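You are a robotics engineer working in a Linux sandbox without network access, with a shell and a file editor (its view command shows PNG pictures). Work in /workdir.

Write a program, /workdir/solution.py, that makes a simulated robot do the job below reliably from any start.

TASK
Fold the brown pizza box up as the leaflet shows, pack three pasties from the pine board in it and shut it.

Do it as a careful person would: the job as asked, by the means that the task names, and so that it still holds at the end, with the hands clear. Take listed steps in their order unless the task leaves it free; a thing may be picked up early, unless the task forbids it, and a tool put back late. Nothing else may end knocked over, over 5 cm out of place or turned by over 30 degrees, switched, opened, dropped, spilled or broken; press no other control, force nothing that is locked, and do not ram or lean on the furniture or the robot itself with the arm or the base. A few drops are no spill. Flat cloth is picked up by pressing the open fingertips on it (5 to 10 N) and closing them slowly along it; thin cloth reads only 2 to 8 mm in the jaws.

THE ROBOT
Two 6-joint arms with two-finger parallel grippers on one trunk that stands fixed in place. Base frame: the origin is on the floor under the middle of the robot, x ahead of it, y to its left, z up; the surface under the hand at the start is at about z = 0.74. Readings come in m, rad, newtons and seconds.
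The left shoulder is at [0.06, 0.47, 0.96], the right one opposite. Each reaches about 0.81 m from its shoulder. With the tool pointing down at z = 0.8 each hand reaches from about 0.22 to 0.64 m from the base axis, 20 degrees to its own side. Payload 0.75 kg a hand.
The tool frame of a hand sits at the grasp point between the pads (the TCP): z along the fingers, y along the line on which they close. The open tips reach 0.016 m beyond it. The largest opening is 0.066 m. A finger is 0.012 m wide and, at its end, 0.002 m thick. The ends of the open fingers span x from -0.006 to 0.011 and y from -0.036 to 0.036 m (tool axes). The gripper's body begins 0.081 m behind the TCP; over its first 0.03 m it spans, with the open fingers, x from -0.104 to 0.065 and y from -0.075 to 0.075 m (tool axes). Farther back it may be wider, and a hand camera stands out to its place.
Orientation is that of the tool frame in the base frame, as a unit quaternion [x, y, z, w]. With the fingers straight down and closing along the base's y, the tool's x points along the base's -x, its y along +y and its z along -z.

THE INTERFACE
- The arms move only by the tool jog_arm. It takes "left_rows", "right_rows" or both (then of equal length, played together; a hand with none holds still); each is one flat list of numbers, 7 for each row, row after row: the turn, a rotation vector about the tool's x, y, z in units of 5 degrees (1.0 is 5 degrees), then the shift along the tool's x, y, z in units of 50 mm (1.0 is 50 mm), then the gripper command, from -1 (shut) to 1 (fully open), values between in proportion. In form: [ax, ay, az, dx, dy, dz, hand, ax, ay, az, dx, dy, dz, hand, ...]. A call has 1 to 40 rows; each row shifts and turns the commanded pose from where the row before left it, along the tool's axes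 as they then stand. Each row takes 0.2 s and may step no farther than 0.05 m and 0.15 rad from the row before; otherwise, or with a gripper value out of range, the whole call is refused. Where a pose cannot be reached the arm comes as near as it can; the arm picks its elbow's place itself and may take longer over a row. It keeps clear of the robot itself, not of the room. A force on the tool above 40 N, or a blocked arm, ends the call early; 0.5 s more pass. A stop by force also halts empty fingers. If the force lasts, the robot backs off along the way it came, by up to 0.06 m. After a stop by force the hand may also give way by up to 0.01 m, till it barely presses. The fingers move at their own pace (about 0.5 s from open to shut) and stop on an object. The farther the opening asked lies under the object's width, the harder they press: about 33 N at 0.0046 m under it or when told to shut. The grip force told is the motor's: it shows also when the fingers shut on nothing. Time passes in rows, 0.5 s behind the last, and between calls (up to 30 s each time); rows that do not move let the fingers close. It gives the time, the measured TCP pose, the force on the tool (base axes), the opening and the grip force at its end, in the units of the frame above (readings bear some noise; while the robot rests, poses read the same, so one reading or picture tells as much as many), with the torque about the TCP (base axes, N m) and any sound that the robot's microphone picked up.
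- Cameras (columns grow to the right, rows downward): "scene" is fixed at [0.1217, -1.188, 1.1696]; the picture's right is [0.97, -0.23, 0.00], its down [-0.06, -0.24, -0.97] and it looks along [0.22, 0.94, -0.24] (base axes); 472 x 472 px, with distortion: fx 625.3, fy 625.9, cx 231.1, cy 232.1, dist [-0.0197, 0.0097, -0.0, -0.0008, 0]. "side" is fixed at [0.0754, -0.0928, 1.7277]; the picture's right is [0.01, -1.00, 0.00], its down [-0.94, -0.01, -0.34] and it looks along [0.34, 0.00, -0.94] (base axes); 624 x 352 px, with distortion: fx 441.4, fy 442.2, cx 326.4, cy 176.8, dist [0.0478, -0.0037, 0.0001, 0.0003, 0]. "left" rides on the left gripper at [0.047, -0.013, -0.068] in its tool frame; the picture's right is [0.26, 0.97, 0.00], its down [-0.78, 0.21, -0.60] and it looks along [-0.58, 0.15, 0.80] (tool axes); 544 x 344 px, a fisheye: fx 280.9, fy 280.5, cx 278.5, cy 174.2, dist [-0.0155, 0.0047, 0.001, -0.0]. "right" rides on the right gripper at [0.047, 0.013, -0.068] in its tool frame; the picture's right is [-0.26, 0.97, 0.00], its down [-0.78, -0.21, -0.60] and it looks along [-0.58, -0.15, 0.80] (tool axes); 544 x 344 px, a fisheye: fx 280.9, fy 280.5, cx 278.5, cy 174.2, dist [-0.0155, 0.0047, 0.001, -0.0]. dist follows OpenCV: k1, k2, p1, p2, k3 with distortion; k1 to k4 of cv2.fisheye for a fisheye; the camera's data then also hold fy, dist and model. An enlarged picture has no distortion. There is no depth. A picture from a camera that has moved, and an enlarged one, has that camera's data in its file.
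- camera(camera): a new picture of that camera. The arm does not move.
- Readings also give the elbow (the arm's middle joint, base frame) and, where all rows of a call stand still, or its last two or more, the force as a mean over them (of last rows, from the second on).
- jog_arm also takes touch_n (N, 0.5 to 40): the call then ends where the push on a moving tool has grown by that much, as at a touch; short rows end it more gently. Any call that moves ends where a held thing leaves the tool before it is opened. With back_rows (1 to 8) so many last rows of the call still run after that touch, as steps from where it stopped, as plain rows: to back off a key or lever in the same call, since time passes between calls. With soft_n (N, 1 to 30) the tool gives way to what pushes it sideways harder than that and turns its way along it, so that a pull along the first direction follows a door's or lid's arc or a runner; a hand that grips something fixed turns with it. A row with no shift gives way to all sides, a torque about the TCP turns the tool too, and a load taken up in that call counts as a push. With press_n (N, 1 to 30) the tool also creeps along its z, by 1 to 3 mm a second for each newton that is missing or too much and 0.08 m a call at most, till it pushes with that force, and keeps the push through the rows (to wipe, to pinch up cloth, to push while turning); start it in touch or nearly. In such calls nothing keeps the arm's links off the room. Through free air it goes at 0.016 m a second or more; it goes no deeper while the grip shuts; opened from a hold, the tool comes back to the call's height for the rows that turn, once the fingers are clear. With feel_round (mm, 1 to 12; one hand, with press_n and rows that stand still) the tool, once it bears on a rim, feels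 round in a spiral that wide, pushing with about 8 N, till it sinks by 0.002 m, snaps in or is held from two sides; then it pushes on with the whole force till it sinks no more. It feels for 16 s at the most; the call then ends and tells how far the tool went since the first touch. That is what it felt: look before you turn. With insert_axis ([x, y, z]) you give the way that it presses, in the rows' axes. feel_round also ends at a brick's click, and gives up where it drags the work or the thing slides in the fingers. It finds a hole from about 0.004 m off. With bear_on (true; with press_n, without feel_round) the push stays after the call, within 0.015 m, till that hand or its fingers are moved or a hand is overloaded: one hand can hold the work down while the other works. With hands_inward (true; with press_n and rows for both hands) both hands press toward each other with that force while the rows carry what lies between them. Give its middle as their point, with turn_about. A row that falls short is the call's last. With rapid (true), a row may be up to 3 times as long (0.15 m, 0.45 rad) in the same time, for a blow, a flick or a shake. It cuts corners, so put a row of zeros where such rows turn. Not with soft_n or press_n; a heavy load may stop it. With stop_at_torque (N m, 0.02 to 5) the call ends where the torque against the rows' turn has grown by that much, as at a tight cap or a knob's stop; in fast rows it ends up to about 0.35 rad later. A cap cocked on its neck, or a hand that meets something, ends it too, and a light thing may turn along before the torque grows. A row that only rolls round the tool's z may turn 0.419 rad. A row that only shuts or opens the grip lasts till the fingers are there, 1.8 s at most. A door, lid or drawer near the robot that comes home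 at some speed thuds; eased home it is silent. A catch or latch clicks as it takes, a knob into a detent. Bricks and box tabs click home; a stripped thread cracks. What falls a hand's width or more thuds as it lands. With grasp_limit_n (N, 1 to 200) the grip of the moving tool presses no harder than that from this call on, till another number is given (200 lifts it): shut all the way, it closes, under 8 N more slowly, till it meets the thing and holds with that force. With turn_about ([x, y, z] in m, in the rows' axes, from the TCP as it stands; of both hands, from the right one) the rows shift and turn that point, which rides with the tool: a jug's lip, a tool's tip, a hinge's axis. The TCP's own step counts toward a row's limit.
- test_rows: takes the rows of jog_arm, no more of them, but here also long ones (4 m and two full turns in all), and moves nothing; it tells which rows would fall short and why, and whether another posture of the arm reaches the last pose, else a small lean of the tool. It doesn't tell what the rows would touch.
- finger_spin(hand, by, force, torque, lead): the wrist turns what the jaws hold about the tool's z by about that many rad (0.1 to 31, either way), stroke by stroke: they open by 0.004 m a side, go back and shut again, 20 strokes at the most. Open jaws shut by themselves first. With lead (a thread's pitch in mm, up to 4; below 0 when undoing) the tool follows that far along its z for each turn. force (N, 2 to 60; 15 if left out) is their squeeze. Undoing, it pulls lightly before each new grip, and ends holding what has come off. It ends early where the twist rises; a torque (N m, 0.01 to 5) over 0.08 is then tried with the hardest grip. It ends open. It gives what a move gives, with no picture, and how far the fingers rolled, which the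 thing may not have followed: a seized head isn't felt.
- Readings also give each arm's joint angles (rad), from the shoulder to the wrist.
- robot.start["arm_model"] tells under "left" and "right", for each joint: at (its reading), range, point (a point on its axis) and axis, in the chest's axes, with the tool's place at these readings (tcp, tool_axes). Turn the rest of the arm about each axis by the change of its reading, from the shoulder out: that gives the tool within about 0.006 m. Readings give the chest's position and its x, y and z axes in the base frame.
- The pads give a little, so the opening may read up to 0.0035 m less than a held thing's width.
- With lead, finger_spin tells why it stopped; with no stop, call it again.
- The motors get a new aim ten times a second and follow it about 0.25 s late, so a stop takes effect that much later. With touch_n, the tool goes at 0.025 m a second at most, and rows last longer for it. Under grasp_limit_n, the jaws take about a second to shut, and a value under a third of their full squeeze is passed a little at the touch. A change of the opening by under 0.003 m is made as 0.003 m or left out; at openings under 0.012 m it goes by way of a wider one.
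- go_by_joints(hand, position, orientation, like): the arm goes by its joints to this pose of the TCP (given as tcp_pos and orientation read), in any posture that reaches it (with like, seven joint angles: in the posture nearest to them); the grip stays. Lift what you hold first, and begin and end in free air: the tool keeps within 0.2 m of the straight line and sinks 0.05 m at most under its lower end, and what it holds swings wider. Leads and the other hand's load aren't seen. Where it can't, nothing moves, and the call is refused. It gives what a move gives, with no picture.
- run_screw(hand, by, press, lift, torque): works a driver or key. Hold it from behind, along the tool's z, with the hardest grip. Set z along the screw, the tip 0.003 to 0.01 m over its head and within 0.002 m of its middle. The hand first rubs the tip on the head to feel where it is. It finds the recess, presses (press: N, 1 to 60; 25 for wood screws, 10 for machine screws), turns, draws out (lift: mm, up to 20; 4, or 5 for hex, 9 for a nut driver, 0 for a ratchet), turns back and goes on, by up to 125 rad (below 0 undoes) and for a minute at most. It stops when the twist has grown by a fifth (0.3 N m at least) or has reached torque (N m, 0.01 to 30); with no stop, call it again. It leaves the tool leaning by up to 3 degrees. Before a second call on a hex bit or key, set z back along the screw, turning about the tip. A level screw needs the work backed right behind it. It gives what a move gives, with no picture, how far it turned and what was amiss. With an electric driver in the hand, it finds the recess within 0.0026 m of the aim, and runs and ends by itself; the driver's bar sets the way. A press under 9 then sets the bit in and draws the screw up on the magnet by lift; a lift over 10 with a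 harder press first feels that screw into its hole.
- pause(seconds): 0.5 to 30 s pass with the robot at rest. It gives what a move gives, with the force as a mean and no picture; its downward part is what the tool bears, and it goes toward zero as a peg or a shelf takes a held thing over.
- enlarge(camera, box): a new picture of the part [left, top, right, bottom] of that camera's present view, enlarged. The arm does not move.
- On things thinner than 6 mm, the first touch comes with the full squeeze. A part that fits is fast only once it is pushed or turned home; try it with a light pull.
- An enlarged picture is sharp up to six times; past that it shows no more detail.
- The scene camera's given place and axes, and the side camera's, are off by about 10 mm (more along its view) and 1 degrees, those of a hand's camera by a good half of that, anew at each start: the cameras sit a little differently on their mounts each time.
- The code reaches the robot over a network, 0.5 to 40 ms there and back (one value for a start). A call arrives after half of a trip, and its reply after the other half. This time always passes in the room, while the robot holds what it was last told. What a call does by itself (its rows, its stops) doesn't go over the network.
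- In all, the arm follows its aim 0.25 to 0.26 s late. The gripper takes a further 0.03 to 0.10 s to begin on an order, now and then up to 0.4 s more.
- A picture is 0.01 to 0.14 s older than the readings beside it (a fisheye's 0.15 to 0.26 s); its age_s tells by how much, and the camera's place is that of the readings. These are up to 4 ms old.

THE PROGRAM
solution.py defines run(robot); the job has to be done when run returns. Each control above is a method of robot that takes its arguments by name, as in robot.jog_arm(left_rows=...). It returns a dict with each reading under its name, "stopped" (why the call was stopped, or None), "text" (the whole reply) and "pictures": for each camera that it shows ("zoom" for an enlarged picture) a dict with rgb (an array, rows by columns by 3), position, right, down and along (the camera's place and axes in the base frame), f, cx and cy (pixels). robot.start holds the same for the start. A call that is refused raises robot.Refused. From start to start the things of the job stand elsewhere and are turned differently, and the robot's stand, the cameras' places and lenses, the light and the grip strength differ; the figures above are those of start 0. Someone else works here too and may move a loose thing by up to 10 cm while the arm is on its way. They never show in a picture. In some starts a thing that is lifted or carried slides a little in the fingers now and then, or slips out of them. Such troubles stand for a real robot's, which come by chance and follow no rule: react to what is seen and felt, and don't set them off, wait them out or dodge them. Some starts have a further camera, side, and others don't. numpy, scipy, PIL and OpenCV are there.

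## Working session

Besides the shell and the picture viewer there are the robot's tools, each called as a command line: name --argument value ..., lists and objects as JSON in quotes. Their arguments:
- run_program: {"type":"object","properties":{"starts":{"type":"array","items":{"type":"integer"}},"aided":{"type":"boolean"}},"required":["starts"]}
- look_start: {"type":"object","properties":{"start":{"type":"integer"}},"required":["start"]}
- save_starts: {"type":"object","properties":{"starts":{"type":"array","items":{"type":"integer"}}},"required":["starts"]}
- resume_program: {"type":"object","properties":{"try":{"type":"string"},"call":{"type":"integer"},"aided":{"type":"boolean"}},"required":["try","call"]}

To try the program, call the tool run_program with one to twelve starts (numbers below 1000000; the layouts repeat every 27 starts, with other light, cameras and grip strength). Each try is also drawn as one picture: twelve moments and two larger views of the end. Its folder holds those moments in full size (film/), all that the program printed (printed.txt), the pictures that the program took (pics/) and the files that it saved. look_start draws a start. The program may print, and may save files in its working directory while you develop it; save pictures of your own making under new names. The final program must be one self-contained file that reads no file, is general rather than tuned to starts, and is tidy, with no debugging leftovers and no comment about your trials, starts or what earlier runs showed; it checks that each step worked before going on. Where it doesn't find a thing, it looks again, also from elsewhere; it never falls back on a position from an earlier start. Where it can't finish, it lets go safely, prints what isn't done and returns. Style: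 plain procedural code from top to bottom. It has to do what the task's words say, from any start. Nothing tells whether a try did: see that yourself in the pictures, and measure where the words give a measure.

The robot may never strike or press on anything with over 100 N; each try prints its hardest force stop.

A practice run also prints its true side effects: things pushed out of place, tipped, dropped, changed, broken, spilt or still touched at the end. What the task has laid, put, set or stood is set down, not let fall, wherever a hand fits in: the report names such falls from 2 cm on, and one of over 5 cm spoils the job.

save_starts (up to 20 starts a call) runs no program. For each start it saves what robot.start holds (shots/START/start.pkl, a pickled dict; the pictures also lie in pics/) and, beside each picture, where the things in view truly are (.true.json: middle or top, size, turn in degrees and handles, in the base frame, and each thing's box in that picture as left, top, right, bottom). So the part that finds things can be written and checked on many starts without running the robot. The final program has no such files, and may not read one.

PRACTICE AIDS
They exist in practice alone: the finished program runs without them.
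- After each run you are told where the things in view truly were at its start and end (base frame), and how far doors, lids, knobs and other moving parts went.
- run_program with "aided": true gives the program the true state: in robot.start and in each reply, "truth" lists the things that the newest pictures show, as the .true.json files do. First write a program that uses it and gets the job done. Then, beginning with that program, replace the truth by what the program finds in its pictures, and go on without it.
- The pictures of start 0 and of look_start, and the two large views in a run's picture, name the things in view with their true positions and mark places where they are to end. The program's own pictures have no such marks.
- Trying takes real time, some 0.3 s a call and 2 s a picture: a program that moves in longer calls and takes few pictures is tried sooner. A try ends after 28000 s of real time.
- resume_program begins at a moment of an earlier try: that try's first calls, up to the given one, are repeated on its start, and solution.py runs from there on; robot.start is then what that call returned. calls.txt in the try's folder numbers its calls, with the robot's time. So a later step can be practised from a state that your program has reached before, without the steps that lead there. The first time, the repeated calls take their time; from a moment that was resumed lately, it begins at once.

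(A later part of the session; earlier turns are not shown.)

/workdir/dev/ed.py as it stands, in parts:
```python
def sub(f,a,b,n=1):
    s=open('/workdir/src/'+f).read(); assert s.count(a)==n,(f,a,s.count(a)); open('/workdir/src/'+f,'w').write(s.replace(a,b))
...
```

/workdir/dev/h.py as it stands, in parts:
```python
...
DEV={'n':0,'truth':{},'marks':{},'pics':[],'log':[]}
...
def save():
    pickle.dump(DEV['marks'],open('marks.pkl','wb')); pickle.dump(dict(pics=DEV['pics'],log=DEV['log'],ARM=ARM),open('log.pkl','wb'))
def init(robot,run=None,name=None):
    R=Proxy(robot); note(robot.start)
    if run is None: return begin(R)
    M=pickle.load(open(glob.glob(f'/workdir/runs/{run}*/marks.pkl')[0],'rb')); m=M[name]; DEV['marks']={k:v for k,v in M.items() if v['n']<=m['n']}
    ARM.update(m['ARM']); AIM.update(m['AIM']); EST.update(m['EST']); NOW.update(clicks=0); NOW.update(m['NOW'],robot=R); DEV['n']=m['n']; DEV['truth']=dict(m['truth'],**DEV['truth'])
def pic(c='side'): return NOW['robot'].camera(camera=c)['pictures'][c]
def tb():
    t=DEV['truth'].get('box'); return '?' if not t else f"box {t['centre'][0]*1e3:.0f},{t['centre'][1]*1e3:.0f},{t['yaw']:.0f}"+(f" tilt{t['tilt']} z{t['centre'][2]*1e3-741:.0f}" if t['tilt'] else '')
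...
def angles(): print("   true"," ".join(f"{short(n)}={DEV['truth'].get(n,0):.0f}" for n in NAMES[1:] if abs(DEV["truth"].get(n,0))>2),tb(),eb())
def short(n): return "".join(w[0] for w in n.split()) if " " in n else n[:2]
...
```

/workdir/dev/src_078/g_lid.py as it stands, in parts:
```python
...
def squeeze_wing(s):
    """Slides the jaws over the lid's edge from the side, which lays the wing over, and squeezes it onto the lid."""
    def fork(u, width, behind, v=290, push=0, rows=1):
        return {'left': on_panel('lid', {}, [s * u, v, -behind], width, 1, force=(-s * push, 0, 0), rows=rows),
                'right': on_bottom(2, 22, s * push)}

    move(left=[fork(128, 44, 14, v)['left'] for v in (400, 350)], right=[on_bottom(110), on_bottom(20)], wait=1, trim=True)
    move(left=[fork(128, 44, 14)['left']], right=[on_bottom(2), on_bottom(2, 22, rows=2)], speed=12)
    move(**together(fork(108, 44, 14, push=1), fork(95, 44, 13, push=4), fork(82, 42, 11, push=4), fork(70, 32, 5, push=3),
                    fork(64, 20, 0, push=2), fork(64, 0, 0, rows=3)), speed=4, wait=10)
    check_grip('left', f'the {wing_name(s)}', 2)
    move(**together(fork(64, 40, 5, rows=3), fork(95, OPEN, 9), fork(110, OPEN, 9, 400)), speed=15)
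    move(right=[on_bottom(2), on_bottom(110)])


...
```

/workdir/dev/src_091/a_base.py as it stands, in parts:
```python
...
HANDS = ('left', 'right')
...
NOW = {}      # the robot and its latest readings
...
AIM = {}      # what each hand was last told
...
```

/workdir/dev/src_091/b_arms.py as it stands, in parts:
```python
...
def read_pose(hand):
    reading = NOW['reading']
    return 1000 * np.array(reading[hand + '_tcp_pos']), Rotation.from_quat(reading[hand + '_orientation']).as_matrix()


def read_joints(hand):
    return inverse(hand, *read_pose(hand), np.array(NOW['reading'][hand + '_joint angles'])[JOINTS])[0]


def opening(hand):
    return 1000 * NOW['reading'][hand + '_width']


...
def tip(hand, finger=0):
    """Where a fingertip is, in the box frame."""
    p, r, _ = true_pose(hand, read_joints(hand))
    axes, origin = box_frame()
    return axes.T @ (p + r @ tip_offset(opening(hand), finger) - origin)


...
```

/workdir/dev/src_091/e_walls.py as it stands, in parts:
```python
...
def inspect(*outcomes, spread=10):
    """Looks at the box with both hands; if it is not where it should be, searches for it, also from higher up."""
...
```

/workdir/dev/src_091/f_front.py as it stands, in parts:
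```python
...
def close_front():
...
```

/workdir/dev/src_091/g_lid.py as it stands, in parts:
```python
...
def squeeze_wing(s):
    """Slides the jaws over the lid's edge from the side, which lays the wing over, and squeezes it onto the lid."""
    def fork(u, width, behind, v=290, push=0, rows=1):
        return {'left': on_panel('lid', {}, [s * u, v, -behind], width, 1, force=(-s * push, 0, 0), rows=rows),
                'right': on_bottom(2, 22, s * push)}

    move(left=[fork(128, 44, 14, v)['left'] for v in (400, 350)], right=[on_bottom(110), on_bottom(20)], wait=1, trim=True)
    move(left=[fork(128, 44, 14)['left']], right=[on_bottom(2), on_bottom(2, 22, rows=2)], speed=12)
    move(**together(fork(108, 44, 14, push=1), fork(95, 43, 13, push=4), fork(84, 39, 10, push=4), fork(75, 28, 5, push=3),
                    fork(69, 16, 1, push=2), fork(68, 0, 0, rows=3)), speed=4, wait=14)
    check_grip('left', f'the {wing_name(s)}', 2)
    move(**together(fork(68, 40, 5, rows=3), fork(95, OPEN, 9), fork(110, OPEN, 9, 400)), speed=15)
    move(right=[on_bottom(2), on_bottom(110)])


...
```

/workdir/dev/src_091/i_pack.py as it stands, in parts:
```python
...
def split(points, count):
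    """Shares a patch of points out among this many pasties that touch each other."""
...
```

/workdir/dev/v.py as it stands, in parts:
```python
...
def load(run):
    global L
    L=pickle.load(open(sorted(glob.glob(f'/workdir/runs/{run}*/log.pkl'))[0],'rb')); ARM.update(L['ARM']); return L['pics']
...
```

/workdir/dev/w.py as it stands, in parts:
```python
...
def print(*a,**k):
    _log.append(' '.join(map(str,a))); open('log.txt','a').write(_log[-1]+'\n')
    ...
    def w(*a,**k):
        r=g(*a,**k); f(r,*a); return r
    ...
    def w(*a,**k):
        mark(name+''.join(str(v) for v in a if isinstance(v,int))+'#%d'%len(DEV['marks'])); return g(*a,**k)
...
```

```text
truly, parts that move: brown pizza box left side turns from 90 (shut) to 0 (open) degrees: 0 at the start, 0 to 145.8 on the way, 89.5 at the end; brown pizza box left front ear turns from 90 (shut) to 0 (open) degrees: -0 at the start, -26.7 to 156.8 on the way, 89.6 at the end; brown pizza box left back ear turns from 90 (shut) to 0 (open) degrees: 0 at the start, -26.8 to 165.8 on the way, 89.4 at the end; brown pizza box front wall turns from 90 (shut) to 0 (open) degrees: -0 at the start, -0 to 90.5 on the way, 89.4 at the end; brown pizza box wall top turns from 90 (shut) to 0 (open) degrees: -0 at the start, -0 to 94.9 on the way, 89.1 at the end; brown pizza box inner wall turns from 90 (shut) to 0 (open) degrees: 0 at the start, 0 to 114.1 on the way, 90 at the end; brown pizza box back wall turns from 90 (shut) to 0 (open) degrees: -0 at the start, -0.1 to 90.5 on the way, 87.7 at the end; brown pizza box right side turns from 90 (shut) to 0 (open) degrees: 0 at the start, 0 to 140.7 on the way, 89.5 at the end
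The box is folded, packed and shut.

start 428: the program ran to its end; ended at 716 s after 391 calls; force stops 0; side effects: none; picture: runs/091_start428/film.png
truly, at the start (base frame, m): brown pizza box middle [0.338, -0.041, 0.741], turned 13.0 degrees; pasty middle [0.398, -0.307, 0.764], turned -90.0 degrees; brown pizza box inside top [0.337, -0.039, 0.743], turned 13.0 degrees; pasty middle [0.477, -0.3, 0.764], turned -82.0 degrees; pasty middle [0.318, -0.314, 0.764], turned -79.0 degrees; pine board middle [0.398, -0.307, 0.746], turned -85.0 degrees; brown pizza box inner wall middle [0.377, -0.212, 0.741], turned to 0.0 degrees (shut 90.0, open 0.0); brown pizza box wall top middle [0.371, -0.185, 0.741], turned to -0.0 degrees (shut 90.0, open 0.0); brown pizza box back wall middle [0.31, 0.077, 0.741], turned to -0.0 degrees (shut 90.0, open 0.0); brown pizza box left front ear middle [0.253, -0.187, 0.741], turned to -0.0 degrees (shut 90.0, open 0.0); brown pizza box left side middle [0.225, -0.067, 0.741], turned to 0.0 degrees (shut 90.0, open 0.0); brown pizza box left back ear middle [0.198, 0.05, 0.741], turned to 0.0 degrees (shut 90.0, open 0.0); brown pizza box front wall middle [0.365, -0.159, 0.741], turned to -0.0 degrees (shut 90.0, open 0.0); brown pizza box right side middle [0.45, -0.015, 0.741], turned to 0.0 degrees (shut 90.0, open 0.0); brown pizza box right back ear middle [0.423, 0.102, 0.741], turned to 0.0 degrees (shut 90.0, open 0.0); brown pizza box lid middle [0.284, 0.189, 0.741], turned to 0.0 degrees (shut 90.0, open 0.0)
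truly, at the end (base frame, m): brown pizza box middle [0.382, -0.039, 0.741], turned 0.0 degrees; pasty middle [0.375, 0.017, 0.755], turned 180.0 degrees; brown pizza box inside top [0.382, -0.037, 0.743], turned 0.0 degrees; pasty middle [0.345, -0.066, 0.755], turned -90.0 degrees; pasty middle [0.413, -0.065, 0.755], turned -91.0 degrees; brown pizza box wall top middle [0.382, -0.133, 0.79], turned to 89.5 degrees (shut 90.0, open 0.0); brown pizza box lid flap middle [0.382, -0.124, 0.77], turned to 87.2 degrees (shut 90.0, open 0.0); brown pizza box front wall middle [0.382, -0.136, 0.766], turned to 89.4 degrees (shut 90.0, open 0.0); brown pizza box inner wall middle [0.382, -0.129, 0.766], turned to 89.6 degrees (shut 90.0, open 0.0); brown pizza box left front ear middle [0.32, -0.133, 0.766], turned to 89.6 degrees (shut 90.0, open 0.0); brown pizza box right front ear middle [0.445, -0.132, 0.766], turned to 89.6 degrees (shut 90.0, open 0.0); brown pizza box lid middle [0.382, -0.032, 0.79], turned to 92.4 degrees (shut 90.0, open 0.0); brown pizza box left lid wing middle [0.298, -0.036, 0.771], turned to 97.3 degrees (shut 90.0, open 0.0); brown pizza box left side middle [0.29, -0.039, 0.766], turned to 89.2 degrees (shut 90.0, open 0.0); pine board middle [0.395, -0.308, 0.746], turned -85.0 degrees; brown pizza box right lid wing middle [0.467, -0.035, 0.771], turned to 97.2 degrees (shut 90.0, open 0.0)
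truly, parts that move: brown pizza box inner wall turns from 90 (shut) to 0 (open) degrees: 0 at the start, 0 to 112.2 on the way, 89.6 at the end; brown pizza box wall top turns from 90 (shut) to 0 (open) degrees: -0 at the start, -0 to 95.8 on the way, 89.5 at the end; brown pizza box back wall turns from 90 (shut) to 0 (open) degrees: -0 at the start, -0.4 to 90.5 on the way, 87.4 at the end; brown pizza box left front ear turns from 90 (shut) to 0 (open) degrees: -0 at the start, -19.2 to 157.7 on the way, 89.6 at the end; brown pizza box left side turns from 90 (shut) to 0 (open) degrees: 0 at the start, 0 to 143 on the way, 89.2 at the end; brown pizza box left back ear turns from 90 (shut) to 0 (open) degrees: 0 at the start, -19.2 to 170.7 on the way, 89.4 at the end; brown pizza box front wall turns from 90 (shut) to 0 (open) degrees: -0 at the start, -0 to 90.5 on the way, 89.4 at the end; brown pizza box right side turns from 90 (shut) to 0 (open) degrees: 0 at the start, 0 to 139.6 on the way, 89.2 at the end
The box is folded, packed and shut.
```

```bash
cd /workdir && python - <<'EOF'
import sys; sys.path.insert(0,'dev')
from ed import *
sub('g_lid.py','speed=4, wait=14)','speed=4, wait=10)')
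EOF
cat > solution.py <<'EOF'
exec(open('/workdir/dev/h.py').read()); exec(open('/workdir/dev/w.py').read())
def fold_back(): raise SystemError
EOF
```

```text
(no output)
```

run_program --starts '[418]' --aided true

```text
start 418: the program ran to its end; ended at 320 s after 171 calls; force stops 0; side effects: none; picture: runs/092_start418/film.png
truly, at the start (base frame, m): brown pizza box middle [0.432, 0.007, 0.741], turned 26.0 degrees; pasty middle [0.331, -0.316, 0.764], turned -90.0 degrees; brown pizza box inside top [0.431, 0.008, 0.743], turned 26.0 degrees; pasty middle [0.411, -0.309, 0.764], turned -82.0 degrees; pasty middle [0.251, -0.323, 0.764], turned -79.0 degrees; brown pizza box left side middle [0.328, -0.044, 0.741], turned to 0.0 degrees (shut 90.0, open 0.0); brown pizza box left back ear middle [0.276, 0.064, 0.741], turned to 0.0 degrees (shut 90.0, open 0.0); brown pizza box back wall middle [0.379, 0.115, 0.741], turned to -0.0 degrees (shut 90.0, open 0.0); brown pizza box left front ear middle [0.382, -0.154, 0.741], turned to -0.0 degrees (shut 90.0, open 0.0); brown pizza box left lid wing middle [0.232, 0.176, 0.741], turned to 0.0 degrees (shut 90.0, open 0.0); brown pizza box front wall middle [0.485, -0.102, 0.741], turned to -0.0 degrees (shut 90.0, open 0.0); brown pizza box wall top middle [0.497, -0.127, 0.741], turned to -0.0 degrees (shut 90.0, open 0.0); brown pizza box lid middle [0.329, 0.219, 0.741], turned to 0.0 degrees (shut 90.0, open 0.0); pine board middle [0.331, -0.316, 0.746], turned -85.0 degrees; brown pizza box inner wall middle [0.509, -0.151, 0.741], turned to 0.0 degrees (shut 90.0, open 0.0); brown pizza box right side middle [0.536, 0.057, 0.741], turned to 0.0 degrees (shut 90.0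, open 0.0)
truly, at the end (base frame, m): brown pizza box middle [0.416, 0.019, 0.742], turned 2.0 degrees; pasty middle [0.331, -0.316, 0.764], turned -90.0 degrees; brown pizza box inside top [0.416, 0.021, 0.743], turned 2.0 degrees; pasty middle [0.411, -0.309, 0.764], turned -82.0 degrees; pasty middle [0.251, -0.323, 0.764], turned -79.0 degrees; brown pizza box wall top middle [0.419, -0.075, 0.79], turned to 87.7 degrees (shut 90.0, open 0.0); brown pizza box left front ear middle [0.356, -0.076, 0.766], turned to 89.6 degrees (shut 90.0, open 0.0); brown pizza box front wall middle [0.419, -0.078, 0.766], turned to 89.4 degrees (shut 90.0, open 0.0); brown pizza box left back ear middle [0.348, 0.11, 0.766], turned to 89.6 degrees (shut 90.0, open 0.0); brown pizza box inner wall middle [0.419, -0.071, 0.766], turned to 91.5 degrees (shut 90.0, open 0.0); brown pizza box back wall middle [0.412, 0.14, 0.742], turned to -0.1 degrees (shut 90.0, open 0.0); brown pizza box lid middle [0.409, 0.255, 0.741], turned to 0.1 degrees (shut 90.0, open 0.0); brown pizza box right back ear middle [0.478, 0.115, 0.766], turned to 88.2 degrees (shut 90.0, open 0.0); brown pizza box right front ear middle [0.482, -0.072, 0.766], turned to 89.6 degrees (shut 90.0, open 0.0); brown pizza box left lid wing middle [0.303, 0.255, 0.742], turned to 0.4 degrees (shut 90.0, open 0.0); brown pizza box right lid wing middle [0.514, 0.262, 0.742], turned to 0.4 degrees (shut 90.0, open 0.0)
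truly, parts that move: brown pizza box left side turns from 90 (shut) to 0 (open) degrees: 0 at the start, 0 to 147 on the way, 89.1 at the end; brown pizza box left back ear turns from 90 (shut) to 0 (open) degrees: 0 at the start, -28.9 to 168.8 on the way, 89.6 at the end; brown pizza box back wall turns from 90 (shut) to 0 (open) degrees: -0 at the start, -0.5 to 2.8 on the way, -0.1 at the end; brown pizza box left front ear turns from 90 (shut) to 0 (open) degrees: -0 at the start, -27.9 to 154.4 on the way, 89.6 at the end; brown pizza box left lid wing turns from 90 (shut) to 0 (open) degrees: 0 at the start, 0 to 0.5 on the way, 0.4 at the end; brown pizza box front wall turns from 90 (shut) to 0 (open) degrees: -0 at the start, -0 to 90.5 on the way, 89.4 at the end; brown pizza box wall top turns from 90 (shut) to 0 (open) degrees: -0 at the start, -0 to 97.2 on the way, 87.7 at the end; brown pizza box lid turns from 90 (shut) to 0 (open) degrees: 0 at the start, -0.3 to 0.1 on the way, 0.1 at the end
Traceback (most recent call last):
  File "<string>", line 36, in run
  File "<string>", line 42, in run
  File "/workdir/src/m_run.py", line 21, in run
    step()
    ~~~~^^
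  File "solution.py", lin
[end: call 171, 320 s]
   true fr=89 ri=88 in=92 ne=89 nfe=90 nbe=90 fa=89 ffe=90 fbe=88 box 416,19,2 est 416.0,22.1,1.9
```

```bash
cd /workdir && sed -n '/sweep_ear-11/,$p' runs/092_start418/log.txt | cut -c1-190 | head -50
```

```text
[sweep_ear-11#10: call 129, 230 s]
   grip the near side wall 2.0
   true ne=87 nfe=83 nbe=90 fa=84 ffe=84 fbe=88 box 413,16,1 est 411.9,19.8,0.9
     est 139  near back ear=89 [(184, 0), (252, 0), (170, 25), (253, 0)]
[fold_front#11: call 139, 251 s]
[close_front#12: call 139, 251 s]
   grip the near side wall 2.0
  !! 149 stopped in row 30 (right hand): the held thing left the tool; the commanded pose is now the measured one
[lock_front#13: call 150, 284 s]
  !! 160 heard: click, click
   true fr=90 ri=80 in=99 ne=89 nfe=90 nbe=90 fa=89 ffe=90 fbe=88 box 416,19,2 est 415.3,22.1,1.8
     est 165  front=89 inner=90 rim=90 [(166, 1), (244, 0), (211, 2), (167, 90), (98, 51), (215, 25), (112, 43), (380, 56), (137, 1), (183, 66)]
[press_rim#14: call 165, 312 s]
   true fr=89 ri=88 in=92 ne=89 nfe=90 nbe=90 fa=89 ffe=90 fbe=88 box 416,19,2 est 416.0,22.1,1.9
     est 171  front=90 inner=90 rim=90 [(152, 1), (237, 0), (151, 44), (218, 26)]
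Traceback (most recent call last):
  File "<string>", line 36, in run
  File "<string>", line 42, in run
  File "/workdir/src/m_run.py", line 21, in run
    step()
    ~~~~^^
  File "solution.py", line 2, in fold_back
    def fold_back(): raise SystemError
                     ^^^^^^^^^^^^^^^^^
SystemError

[end: call 171, 320 s]
   true fr=89 ri=88 in=92 ne=89 nfe=90 nbe=90 fa=89 ffe=90 fbe=88 box 416,19,2 est 416.0,22.1,1.9
[(331, -316, 764, -90, 0), (411, -309, 764, -82, 0), (251, -323, 764, -79, 0)]
```

View /workdir/runs/091_start418/film.png

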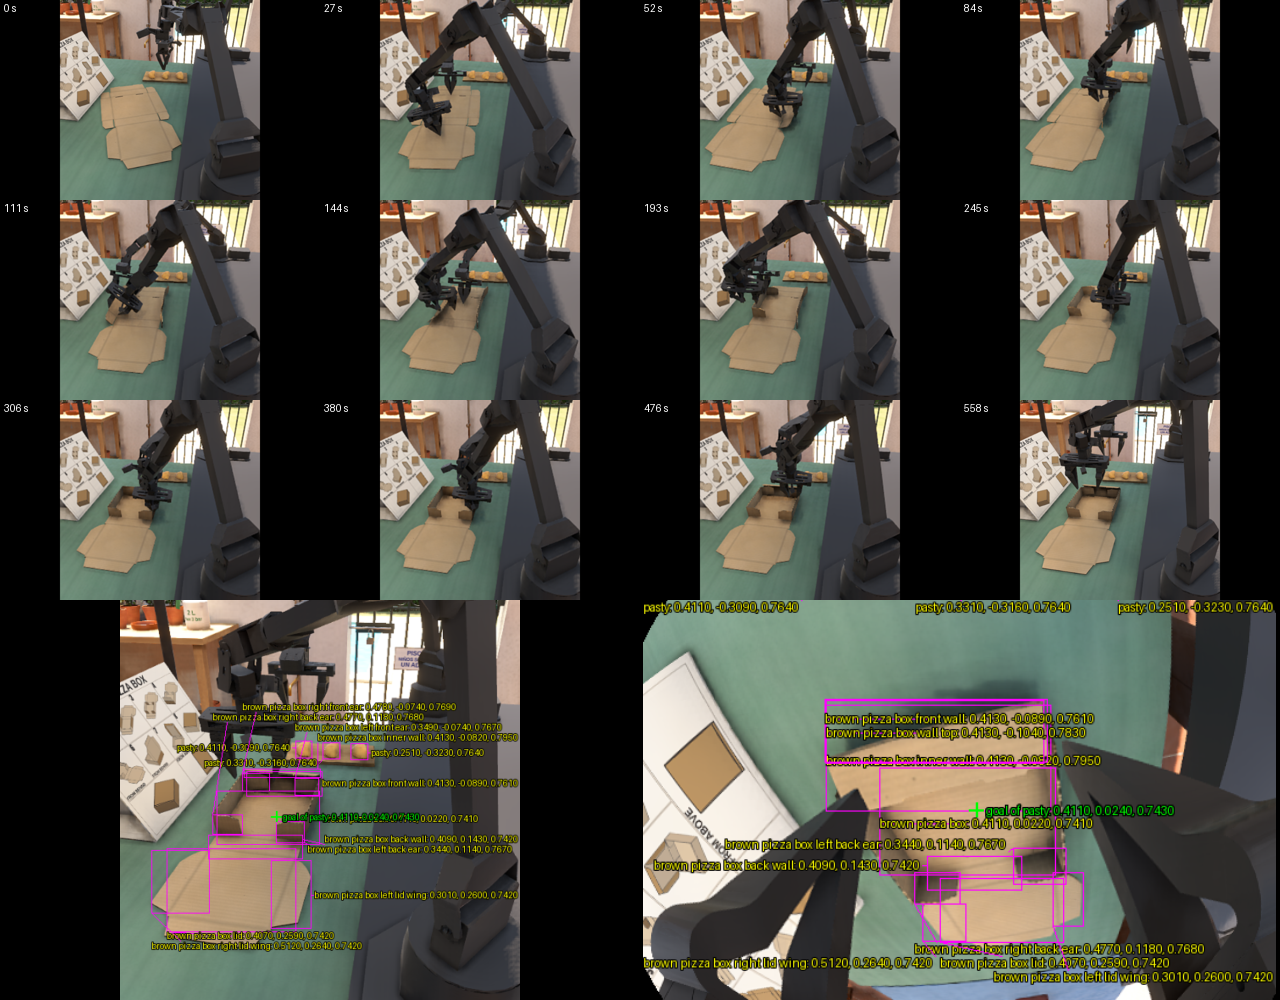

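```bash
cd /workdir && awk '$1>=128 && $1<=200 {printf "%s:%s%s ", $1,$2,($4=="camera"?"c":"")}' runs/091_start418/calls.txt; echo; awk '$1>=128 && $1<=171 {printf "%s:%s%s ", $1,$2,($4=="camera"?"c":"")}' runs/092_start418/calls.txt; ls runs/091_start418/pics | grep png | tail -14 | tr '\n' ' '; ls runs/092_start418/pics | grep png | tail -8 | tr '\n' ' '
```

```text
128:232.1c 129:232.1c 130:234.7 131:237.6 132:238.5 133:239.8 134:245.2 135:248.7 136:251.4 137:253.4 138:253.4c 139:253.4c 140:258.1 141:261.3 142:262.2 143:263.9 144:265.3 145:267.0 146:273.3 147:276.5 148:278.0 149:285.2 150:285.9 151:288.7 152:289.9 153:292.0 154:293.9 155:295.8 156:297.7 157:299.6 158:301.8 159:303.7 160:305.6 161:307.5 162:309.6 163:311.6 164:313.5 165:315.4 166:317.5 167:319.5 168:321.4 169:323.3 170:325.4 171:327.3 172:329.2 173:331.2 174:333.7 175:336.7 176:340.3 177:340.3c 178:340.3c 179:345.2 180:348.2 181:349.1 182:351.0 183:357.8 184:359.9 185:362.0 186:364.0 187:365.9 188:367.8 189:369.7 190:371.8 191:373.7 192:375.7 193:377.6 194:379.7 195:381.6 196:383.6 197:385.5 198:387.6 199:389.5 200:391.4 
128:229.8c 129:229.8c 130:232.3 131:235.6 132:236.5 133:237.9 134:243.2 135:246.7 136:249.3 137:251.2 138:251.2c 139:251.2c 140:255.5 141:258.5 142:259.4 143:261.1 144:262.4 145:264.1 146:270.5 147:273.6 148:275.2 149:282.9 150:283.6 151:285.8 152:287.9 153:289.8 154:291.7 155:293.6 156:295.8 157:297.9 158:299.8 159:301.7 160:303.6 161:306.2 162:308.7 163:312.2 164:312.2c 165:312.3c 166:314.9 167:317.4 168:318.7 169:320.4 170:320.4c 171:320.5c 144_left.png 145_right.png 156_left.png 157_right.png 167_left.png 168_right.png 211_left.png 212_right.png 247_left.png 248_right.png 282_left.png 283_right.png 316_left.png 317_right.png 156_left.png 157_right.png 167_left.png 168_right.png 197_left.png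 198_right.png 203_left.png 204_right.png 
```

```bash
cd /workdir && cat > solution.py <<'EOF'
exec(open('/workdir/dev/h.py').read()); exec(open('/workdir/dev/w.py').read())
DEV['quiet']=1
_mv=move
def st(): 
    T=DEV['truth']; return ' '.join(f"{short(n)}={T.get(n,0):.0f}" for n in ('front','rim','inner','near','far','near front ear','far front ear'))
def move(*a,**k):
    try: return _mv(*a,**k)
    finally:
        if DEV.get('verbose'): print('  mv',DEV['n'],f"in{tip('right',1).round().tolist()} out{tip('right',-1)[1:].round().tolist()} w{opening('right'):.0f} F{np.array(NOW['reading']['right_force']).round().astype(int).tolist()}",st(),tb())
@guarded
def run(robot):
    init(robot,'092_start418','close_front#12')
    for h in HANDS: AIM[h]=dict(AIM[h],q=read_joints(h),sent=read_pose(h))
    NOW['reading']=robot.start
    for h in HANDS: AIM[h]=dict(AIM[h],q=read_joints(h),sent=read_pose(h))
    inspect(); DEV['verbose']=1
    close_front()
    inspect()
EOF
python - <<'EOF'
from PIL import Image
ims=[Image.open(f'/workdir/runs/091_start418/pics/{n}.png').convert('RGB') for n in ('167_left','168_right','211_left','212_right')]
m=Image.new('RGB',(1088,688))
for i,im in enumerate(ims): m.paste(im,((i%2)*544,(i//2)*344))
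m.save('/workdir/t.png')
EOF
```

```text
(no output)
```

resume_program --try "091_start418" --call 139 --aided true

```text
start 418: the program ran to its end; ended at 310 s after 29 calls; force stops 0; side effects: none; picture: runs/093_start418/film.png
truly, at the start (base frame, m): brown pizza box middle [0.432, 0.007, 0.741], turned 26.0 degrees; pasty middle [0.331, -0.316, 0.764], turned -90.0 degrees; brown pizza box inside top [0.431, 0.008, 0.743], turned 26.0 degrees; pasty middle [0.411, -0.309, 0.764], turned -82.0 degrees; pasty middle [0.251, -0.323, 0.764], turned -79.0 degrees; brown pizza box left side middle [0.328, -0.044, 0.741], turned to 0.0 degrees (shut 90.0, open 0.0); brown pizza box left back ear middle [0.276, 0.064, 0.741], turned to 0.0 degrees (shut 90.0, open 0.0); brown pizza box back wall middle [0.379, 0.115, 0.741], turned to -0.0 degrees (shut 90.0, open 0.0); brown pizza box left front ear middle [0.382, -0.154, 0.741], turned to -0.0 degrees (shut 90.0, open 0.0); brown pizza box left lid wing middle [0.232, 0.176, 0.741], turned to 0.0 degrees (shut 90.0, open 0.0); brown pizza box front wall middle [0.485, -0.102, 0.741], turned to -0.0 degrees (shut 90.0, open 0.0); brown pizza box wall top middle [0.497, -0.127, 0.741], turned to -0.0 degrees (shut 90.0, open 0.0); brown pizza box lid middle [0.329, 0.219, 0.741], turned to 0.0 degrees (shut 90.0, open 0.0); pine board middle [0.331, -0.316, 0.746], turned -85.0 degrees; brown pizza box inner wall middle [0.509, -0.151, 0.741], turned to 0.0 degrees (shut 90.0, open 0.0); brown pizza box right side middle [0.536, 0.057, 0.741], turned to 0.0 degrees (shut 90.0, open 0.0)
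truly, at the end (base frame, m): brown pizza box middle [0.408, 0.019, 0.741], turned 1.0 degrees; pasty middle [0.331, -0.316, 0.764], turned -90.0 degrees; brown pizza box inside top [0.408, 0.021, 0.743], turned 1.0 degrees; pasty middle [0.411, -0.309, 0.764], turned -82.0 degrees; pasty middle [0.251, -0.323, 0.764], turned -79.0 degrees; brown pizza box wall top middle [0.409, -0.074, 0.79], turned to 80.2 degrees (shut 90.0, open 0.0); brown pizza box left back ear middle [0.342, 0.111, 0.766], turned to 90.5 degrees (shut 90.0, open 0.0); brown pizza box left front ear middle [0.346, -0.075, 0.766], turned to 89.6 degrees (shut 90.0, open 0.0); brown pizza box front wall middle [0.409, -0.078, 0.766], turned to 89.5 degrees (shut 90.0, open 0.0); brown pizza box inner wall middle [0.409, -0.071, 0.767], turned to 98.9 degrees (shut 90.0, open 0.0); brown pizza box back wall middle [0.407, 0.14, 0.742], turned to 0.1 degrees (shut 90.0, open 0.0); brown pizza box right back ear middle [0.472, 0.114, 0.766], turned to 87.1 degrees (shut 90.0, open 0.0); brown pizza box lid middle [0.406, 0.255, 0.742], turned to -0.1 degrees (shut 90.0, open 0.0); brown pizza box right front ear middle [0.471, -0.074, 0.766], turned to 89.6 degrees (shut 90.0, open 0.0); brown pizza box left lid wing middle [0.3, 0.258, 0.742], turned to 0.5 degrees (shut 90.0, open 0.0); brown pizza box left side middle [0.316, 0.018, 0.766], turned to 88.8 degrees (shut 90.0, open 0.0)
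truly, parts that move: brown pizza box left side turns from 90 (shut) to 0 (open) degrees: 0 at the start, 0 to 147.2 on the way, 88.8 at the end; brown pizza box left back ear turns from 90 (shut) to 0 (open) degrees: 0 at the start, -29.9 to 169.7 on the way, 90.5 at the end; brown pizza box back wall turns from 90 (shut) to 0 (open) degrees: -0 at the start, -0.2 to 2.8 on the way, 0.1 at the end; brown pizza box left front ear turns from 90 (shut) to 0 (open) degrees: -0 at the start, -27.9 to 159.2 on the way, 89.6 at the end; brown pizza box left lid wing turns from 90 (shut) to 0 (open) degrees: 0 at the start, 0 to 0.6 on the way, 0.5 at the end; brown pizza box front wall turns from 90 (shut) to 0 (open) degrees: -0 at the start, -0 to 90.5 on the way, 89.5 at the end; brown pizza box wall top turns from 90 (shut) to 0 (open) degrees: -0 at the start, -0 to 96.3 on the way, 80.2 at the end; brown pizza box lid turns from 90 (shut) to 0 (open) degrees: 0 at the start, -0.4 to 0.1 on the way, -0.1 at the end
```

```bash
cd /workdir && cat runs/093_start418/log.txt | cut -c1-190 | head -50
```

```text
   true ne=87 nfe=85 nbe=91 fa=84 ffe=81 fbe=87 box 408,17,1 est 406.6,21.1,0.9
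     est 142  [(158, 1), (244, 0)]
[close_front#13: call 142, 255 s]
  mv 143 in[-32.0, -159.0, 92.0] out[-213.0, 54.0] w66 F[1, 0, 3] fr=0 ri=-0 in=0 ne=87 fa=84 nfe=85 ffe=81 box 408,17,1
  mv 144 in[-32.0, -159.0, 92.0] out[-213.0, 53.0] w66 F[0, 1, 2] fr=0 ri=-0 in=0 ne=88 fa=84 nfe=85 ffe=81 box 409,17,1
   grip the near side wall 2.0
  mv 145 in[-32.0, -159.0, 91.0] out[-213.0, 53.0] w66 F[1, 0, 3] fr=0 ri=-0 in=0 ne=88 fa=84 nfe=85 ffe=81 box 409,17,1
  mv 146 in[-36.0, -160.0, 44.0] out[-214.0, 6.0] w66 F[-3, -2, 2] fr=0 ri=-0 in=0 ne=88 fa=84 nfe=85 ffe=81 box 410,17,1 tilt5 z13
  mv 147 in[-35.0, -129.0, 44.0] out[-183.0, 6.0] w66 F[-4, -2, 2] fr=0 ri=-0 in=0 ne=88 fa=84 nfe=85 ffe=81 box 410,17,1 tilt5 z13
  mv 148 in[-35.0, -128.0, 43.0] out[-183.0, 6.0] w66 F[-4, -3, 2] fr=10 ri=5 in=4 ne=89 fa=84 nfe=85 ffe=81 box 410,19,1
  mv 149 in[-37.0, -45.0, 77.0] out[-99.0, 39.0] w66 F[-4, -6, 0] fr=87 ri=1 in=1 ne=91 fa=81 nfe=90 ffe=89 box 410,20,1 tilt2 z4
  mv 150 in[-35.0, -180.0, 99.0] out[-234.0, 61.0] w66 F[5, 4, -4] fr=45 ri=1 in=1 ne=89 fa=81 nfe=85 ffe=81 box 410,20,1
  mv 151 in[-32.0, -163.0, 56.0] out[-185.0, 46.0] w24 F[-4, -6, 4] fr=50 ri=2 in=2 ne=89 fa=81 nfe=86 ffe=81 box 410,20,1
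  !! 152 stopped in row 30 (right hand): the held thing left the tool; the commanded pose is now the measured one
  !! 153 stopped in row 1 (right hand): the held thing left the tool; the commanded pose is now the measured one
  mv 154 in[-36.0, -69.0, 25.0] out[-98.0, 24.0] w29 F[0, -1, 7] fr=89 ri=91 in=48 ne=89 fa=89 nfe=90 ffe=91 box 410,20,1
  mv 154 in[-36.0, -69.0, 25.0] out[-98.0, 24.0] w29 F[0, -1, 7] fr=89 ri=91 in=48 ne=89 fa=89 nfe=90 ffe=91 box 410,20,1
  mv 154 in[-36.0, -69.0, 25.0] out[-98.0, 24.0] w29 F[0, -1, 7] fr=89 ri=91 in=48 ne=89 fa=89 nfe=90 ffe=91 box 410,20,1
[lock_front#14: call 154, 288 s]
  mv 155 in[-37.0, -67.0, 0.0] out[-98.0, 3.0] w32 F[1, 2, 5] fr=90 ri=96 in=58 ne=90 fa=90 nfe=90 ffe=91 box 410,20,1
  mv 156 in[-35.0, -87.0, 1.0] out[-96.0, 2.0] w9 F[3, 3, 0] fr=90 ri=71 in=109 ne=89 fa=88 nfe=90 ffe=90 box 410,22,2
  mv 157 in[-40.0, -89.0, 2.0] out[-97.0, 2.0] w8 F[6, 10, -5] fr=90 ri=70 in=110 ne=89 fa=88 nfe=90 ffe=90 box 408,19,0
  mv 158 in[-42.0, -88.0, 2.0] out[-98.0, 1.0] w10 F[7, 11, -6] fr=90 ri=68 in=111 ne=89 fa=88 nfe=90 ffe=90 box 407,18,0
  mv 159 in[-42.0, -90.0, 1.0] out[-98.0, 1.0] w8 F[-6, -5, 1] fr=90 ri=79 in=101 ne=89 fa=89 nfe=90 ffe=90 box 407,18,0
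  !! 160 heard: click, click
  mv 160 in[-40.0, -89.0, 1.0] out[-98.0, 2.0] w9 F[-6, -6, 2] fr=90 ri=80 in=100 ne=89 fa=89 nfe=90 ffe=90 box 408,19,1
  mv 161 in[-40.0, -74.0, 85.0] out[-110.0, 86.0] w36 F[0, 1, -4] fr=90 ri=80 in=99 ne=89 fa=89 nfe=90 ffe=90 box 408,19,1
  mv 162 in[-39.0, -74.0, 86.0] out[-110.0, 86.0] w36 F[2, 2, -3] fr=90 ri=80 in=99 ne=89 fa=89 nfe=90 ffe=90 box 408,19,1
  mv 163 in[-75.0, -169.0, 125.0] out[-170.0, 124.0] w64 F[6, 6, -1] fr=90 ri=80 in=99 ne=89 fa=89 nfe=90 ffe=90 box 408,19,1
   true fr=90 ri=80 in=99 ne=89 nfe=90 nbe=90 fa=89 ffe=90 fbe=87 box 408,19,1 est 406.6,21.1,0.9
     est 165 FAILED [(129, 1), (155, 78)]
   true fr=90 ri=80 in=99 ne=89 nfe=90 nbe=90 fa=89 ffe=90 fbe=87 box 408,19,1 est 406.6,21.1,0.9
     est 165 FAILED [(154, 79), (129, 1)]
  mv 166 in[-69.0, -168.0, 189.0] out[-169.0, 189.0] w64 F[1, 1, -3] fr=90 ri=80 in=99 ne=89 fa=89 nfe=90 ffe=90 box 408,19,1
   true fr=90 ri=80 in=99 ne=89 nfe=90 nbe=90 fa=89 ffe=90 fbe=87 box 408,19,1 est 406.8,20.6,0.4
     est 168  [(116, 44), (196, 65)]
[end: call 168, 310 s]
```

View /workdir/t.png

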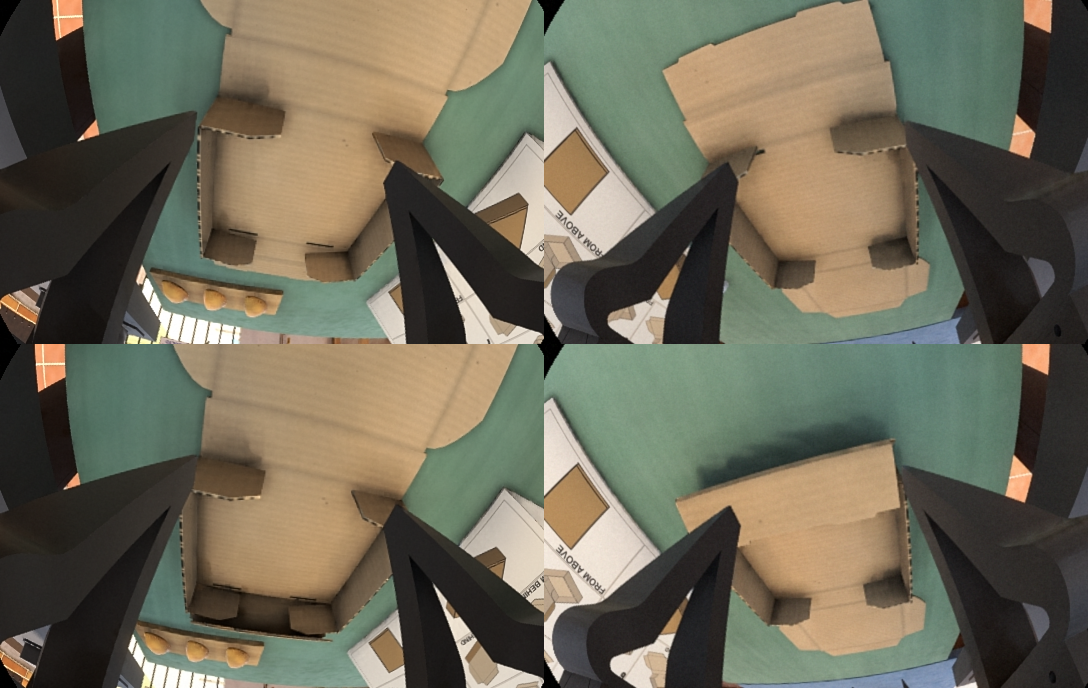

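```bash
cd /workdir && cat > solution.py <<'EOF'
exec(open('/workdir/dev/h.py').read()); exec(open('/workdir/dev/w.py').read())
DEV['quiet']=1
@guarded
def run(robot):
    init(robot,'093_start418','lock_front#14')
    NOW['reading']=robot.start
    for c in ('scene','left','right'): pic(c)
    angles()
    print(f"in{tip('right',1).round().tolist()} out{tip('right',-1)[1:].round().tolist()} w{opening('right'):.0f} F{np.array(NOW['reading']['right_force']).round().astype(int).tolist()}", tip('left').round(), opening('left'), robot.start['text'][-300:])
EOF
```

```text
(no output)
```

resume_program --try "091_start418" --call 151 --aided true

```text
start 418: the program ran to its end; ended at 289 s after 3 calls; force stops 0; side effects: oven box front is still touched; oven box inner is still touched; oven box left side is still touched; picture: runs/094_start418/film.png
truly, at the start (base frame, m): brown pizza box middle [0.432, 0.007, 0.741], turned 26.0 degrees; pasty middle [0.331, -0.316, 0.764], turned -90.0 degrees; brown pizza box inside top [0.431, 0.008, 0.743], turned 26.0 degrees; pasty middle [0.411, -0.309, 0.764], turned -82.0 degrees; pasty middle [0.251, -0.323, 0.764], turned -79.0 degrees; brown pizza box left side middle [0.328, -0.044, 0.741], turned to 0.0 degrees (shut 90.0, open 0.0); brown pizza box left back ear middle [0.276, 0.064, 0.741], turned to 0.0 degrees (shut 90.0, open 0.0); brown pizza box back wall middle [0.379, 0.115, 0.741], turned to -0.0 degrees (shut 90.0, open 0.0); brown pizza box left front ear middle [0.382, -0.154, 0.741], turned to -0.0 degrees (shut 90.0, open 0.0); brown pizza box left lid wing middle [0.232, 0.176, 0.741], turned to 0.0 degrees (shut 90.0, open 0.0); brown pizza box front wall middle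 [0.485, -0.102, 0.741], turned to -0.0 degrees (shut 90.0, open 0.0); brown pizza box wall top middle [0.497, -0.127, 0.741], turned to -0.0 degrees (shut 90.0, open 0.0); brown pizza box lid middle [0.329, 0.219, 0.741], turned to 0.0 degrees (shut 90.0, open 0.0); pine board middle [0.331, -0.316, 0.746], turned -85.0 degrees; brown pizza box inner wall middle [0.509, -0.151, 0.741], turned to 0.0 degrees (shut 90.0, open 0.0); brown pizza box right side middle [0.536, 0.057, 0.741], turned to 0.0 degrees (shut 90.0, open 0.0)
truly, at the end (base frame, m): brown pizza box middle [0.41, 0.02, 0.741], turned 2.0 degrees; pasty middle [0.331, -0.316, 0.764], turned -90.0 degrees; brown pizza box inside top [0.41, 0.021, 0.743], turned 2.0 degrees; pasty middle [0.411, -0.309, 0.764], turned -82.0 degrees; pasty middle [0.251, -0.323, 0.764], turned -79.0 degrees; brown pizza box inner wall middle [0.413, -0.059, 0.772], turned to 92.0 degrees (shut 90.0, open 0.0); brown pizza box left front ear middle [0.35, -0.075, 0.766], turned to 91.0 degrees (shut 90.0, open 0.0); brown pizza box front wall middle [0.413, -0.077, 0.766], turned to 90.5 degrees (shut 90.0, open 0.0); brown pizza box wall top middle [0.413, -0.073, 0.791], turned to 59.6 degrees (shut 90.0, open 0.0); brown pizza box left back ear middle [0.342, 0.11, 0.766], turned to 90.5 degrees (shut 90.0, open 0.0); brown pizza box left side middle [0.318, 0.017, 0.766], turned to 88.1 degrees (shut 90.0, open 0.0); brown pizza box back wall middle [0.406, 0.14, 0.742], turned to 0.1 degrees (shut 90.0, open 0.0); brown pizza box right side middle [0.503, 0.023, 0.766], turned to 87.0 degrees (shut 90.0, open 0.0); brown pizza box right back ear middle [0.473, 0.116, 0.767], turned to 87.2 degrees (shut 90.0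, open 0.0); brown pizza box left lid wing middle [0.296, 0.256, 0.742], turned to 0.5 degrees (shut 90.0, open 0.0); brown pizza box lid middle [0.402, 0.256, 0.742], turned to -0.1 degrees (shut 90.0, open 0.0)
truly, parts that move: brown pizza box left side turns from 90 (shut) to 0 (open) degrees: 0 at the start, 0 to 90.8 on the way, 88.1 at the end; brown pizza box left back ear turns from 90 (shut) to 0 (open) degrees: 0 at the start, 0 to 90.7 on the way, 90.5 at the end; brown pizza box back wall turns from 90 (shut) to 0 (open) degrees: -0 at the start, -0 to 2.7 on the way, 0.1 at the end; brown pizza box left front ear turns from 90 (shut) to 0 (open) degrees: -0 at the start, -0 to 91.2 on the way, 91 at the end; brown pizza box left lid wing turns from 90 (shut) to 0 (open) degrees: 0 at the start, 0 to 0.5 on the way, 0.5 at the end; brown pizza box front wall turns from 90 (shut) to 0 (open) degrees: -0 at the start, -0 to 90.5 on the way, 90.5 at the end; brown pizza box wall top turns from 90 (shut) to 0 (open) degrees: -0 at the start, -0 to 59.6 on the way, 59.6 at the end; brown pizza box lid turns from 90 (shut) to 0 (open) degrees: 0 at the start, -0.1 to 0 on the way, -0.1 at the end
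```

```bash
cd /workdir && cat runs/094_start418/log.txt | cut -c1-290 | head; ls runs/094_start418/pics; python - <<'EOF'
from PIL import Image
import glob
fs=sorted(glob.glob('/workdir/runs/094_start418/pics/*.png'))[-2:]
m=Image.new('RGB',(1088,344))
for i,f in enumerate(fs): m.paste(Image.open(f).convert('RGB'),(i*544,0))
m.save('/workdir/t.png')
EOF
```

```text
   true fr=90 ri=60 in=92 ne=88 nfe=91 nbe=90 fa=87 ffe=92 fbe=87 box 410,20,2 est 406.6,21.1,0.9
in[-32.0, -67.0, 9.0] out[-98.0, 11.0] w31 F[1, 0, 1] [-92.  57.  23.] 2.0 79, -0.255, 1.1101]
right joints allow a turn about the tool's z of: [2.094, -3.84]
chest position: [0.0001, -0.0002, 0.9599]
chest axes: [[1.0, 0.0, 0.0001], [0.0, 1.0, 0.0], [-0.0001, 0.0, 1.0]]
stopped in row 8 (right hand): the held thing left the tool; the commanded pose is now the measured one
[end: call 157, 289 s]
186_scene.json
186_scene.png
187_left.json
187_left.png
188_right.json
188_right.png
```

View /workdir/t.png

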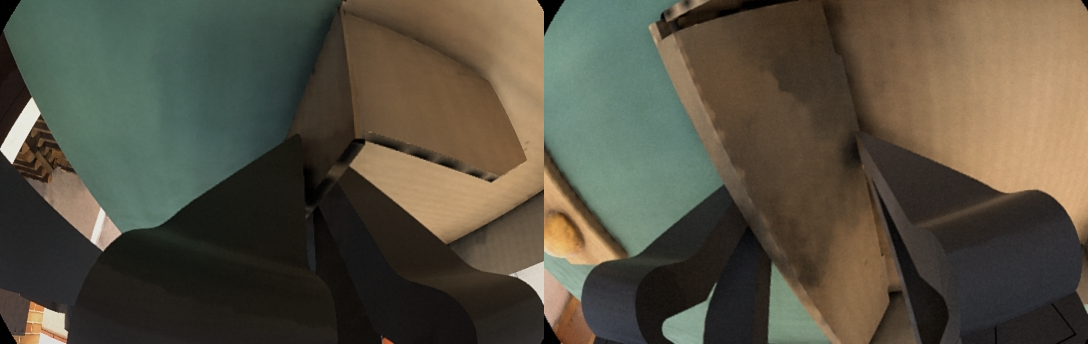

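```bash
cd /workdir && cat > dev/rim.py <<'EOF'
import sys,pickle,glob,os,re,numpy as np
for d in [d for r in sys.argv[1:] for d in sorted(glob.glob(f'/workdir/runs/{r}*'))]:
    if not os.path.exists(d+'/marks.pkl'): continue
    M=pickle.load(open(d+'/marks.pkl','rb')); L=pickle.load(open(d+'/log.pkl','rb'))['log']
    cf=[m for k,m in M.items() if k.startswith('close_front')]; lf=[m for k,m in M.items() if k.startswith('lock_front')]
    if not cf or not lf: continue
    T=cf[0]['truth']; U=lf[0]['truth']; pre=[e for e in L if cf[0]['n']<e['n']<=lf[0]['n'] and e['truth']['rim']<10]
    if not pre: continue
    print(d.split('/')[-1],f"ne{T['near']:.0f} fa{T['far']:.0f} nfe{T['near front ear']:.0f} ffe{T['far front ear']:.0f} | fa{pre[-1]['truth']['far']:.0f} | ri{U['rim']:.0f} in{U['inner']:.0f} fa{U['far']:.0f} tries{len(cf)} ey{cf[0]['EST']['x'][31]-T['box']['centre'][1]*1e3:.0f}")
EOF
python dev/rim.py 065 067 074 085 088 092
```

```text
065_start1 ne86 fa84 nfe83 ffe86 | fa84 | ri96 in39 fa90 tries1 ey2
065_start5 ne86 fa83 nfe83 ffe83 | fa81 | ri78 in63 fa88 tries1 ey1
065_start6 ne87 fa83 nfe81 ffe86 | fa82 | ri94 in39 fa90 tries1 ey-0
065_start7 ne88 fa84 nfe81 ffe84 | fa83 | ri97 in27 fa90 tries1 ey-2
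067_start10 ne87 fa84 nfe82 ffe87 | fa83 | ri97 in39 fa90 tries1 ey2
067_start11 ne87 fa85 nfe83 ffe84 | fa83 | ri98 in34 fa90 tries1 ey2
067_start13 ne87 fa84 nfe82 ffe86 | fa83 | ri96 in40 fa90 tries1 ey3
067_start14 ne87 fa84 nfe83 ffe84 | fa83 | ri97 in38 fa90 tries1 ey-1
067_start15 ne87 fa83 nfe84 ffe84 | fa82 | ri89 in49 fa89 tries1 ey-6
067_start16 ne87 fa83 nfe83 ffe87 | fa83 | ri98 in36 fa90 tries1 ey1
067_start17 ne86 fa84 nfe84 ffe88 | fa84 | ri98 in35 fa90 tries1 ey1
067_start18 ne85 fa83 nfe81 ffe86 | fa83 | ri97 in31 fa90 tries1 ey-1
074_start1 ne88 fa84 nfe85 ffe87 | fa84 | ri92 in43 fa89 tries1 ey1
074_start127 ne88 fa84 nfe84 ffe84 | fa83 | ri97 in35 fa90 tries1 ey-1
074_start22 ne86 fa84 nfe84 ffe84 | fa83 | ri98 in41 fa90 tries1 ey2
074_start23 ne87 fa83 nfe82 ffe85 | fa82 | ri97 in39 fa90 tries1 ey-6
085_start232 ne86 fa83 nfe84 ffe89 | fa83 | ri98 in27 fa90 tries1 ey2
085_start236 ne87 fa85 nfe81 ffe87 | fa84 | ri97 in38 fa90 tries1 ey-2
085_start303 ne86 fa84 nfe80 ffe88 | fa84 | ri98 in37 fa90 tries1 ey-2
085_start305 ne87 fa83 nfe80 ffe87 | fa83 | ri97 in32 fa90 tries1 ey2
085_start307 ne86 fa84 nfe83 ffe86 | fa84 | ri97 in40 fa90 tries1 ey-0
085_start309 ne86 fa83 nfe81 ffe86 | fa82 | ri97 in37 fa90 tries1 ey-5
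088_start1 ne85 fa82 nfe85 ffe85 | fa82 | ri87 in51 fa89 tries1 ey1
088_start127 ne87 fa83 nfe82 ffe85 | fa83 | ri97 in37 fa90 tries1 ey-3
088_start14 ne88 fa84 nfe83 ffe86 | fa84 | ri0 in-0 fa84 tries2 ey-0
088_start232 ne87 fa84 nfe84 ffe84 | fa84 | ri97 in34 fa90 tries1 ey3
088_start236 ne87 fa84 nfe84 ffe84 | fa83 | ri97 in33 fa90 tries1 ey-2
088_start303 ne87 fa84 nfe86 ffe84 | fa83 | ri96 in40 fa90 tries1 ey-1
088_start305 ne88 fa83 nfe83 ffe85 | fa82 | ri95 in39 fa90 tries1 ey1
088_start307 ne87 fa84 nfe81 ffe87 | fa84 | ri97 in38 fa90 tries1 ey1
092_start418 ne87 fa84 nfe83 ffe84 | fa82 | ri95 in34 fa90 tries1 ey4
```

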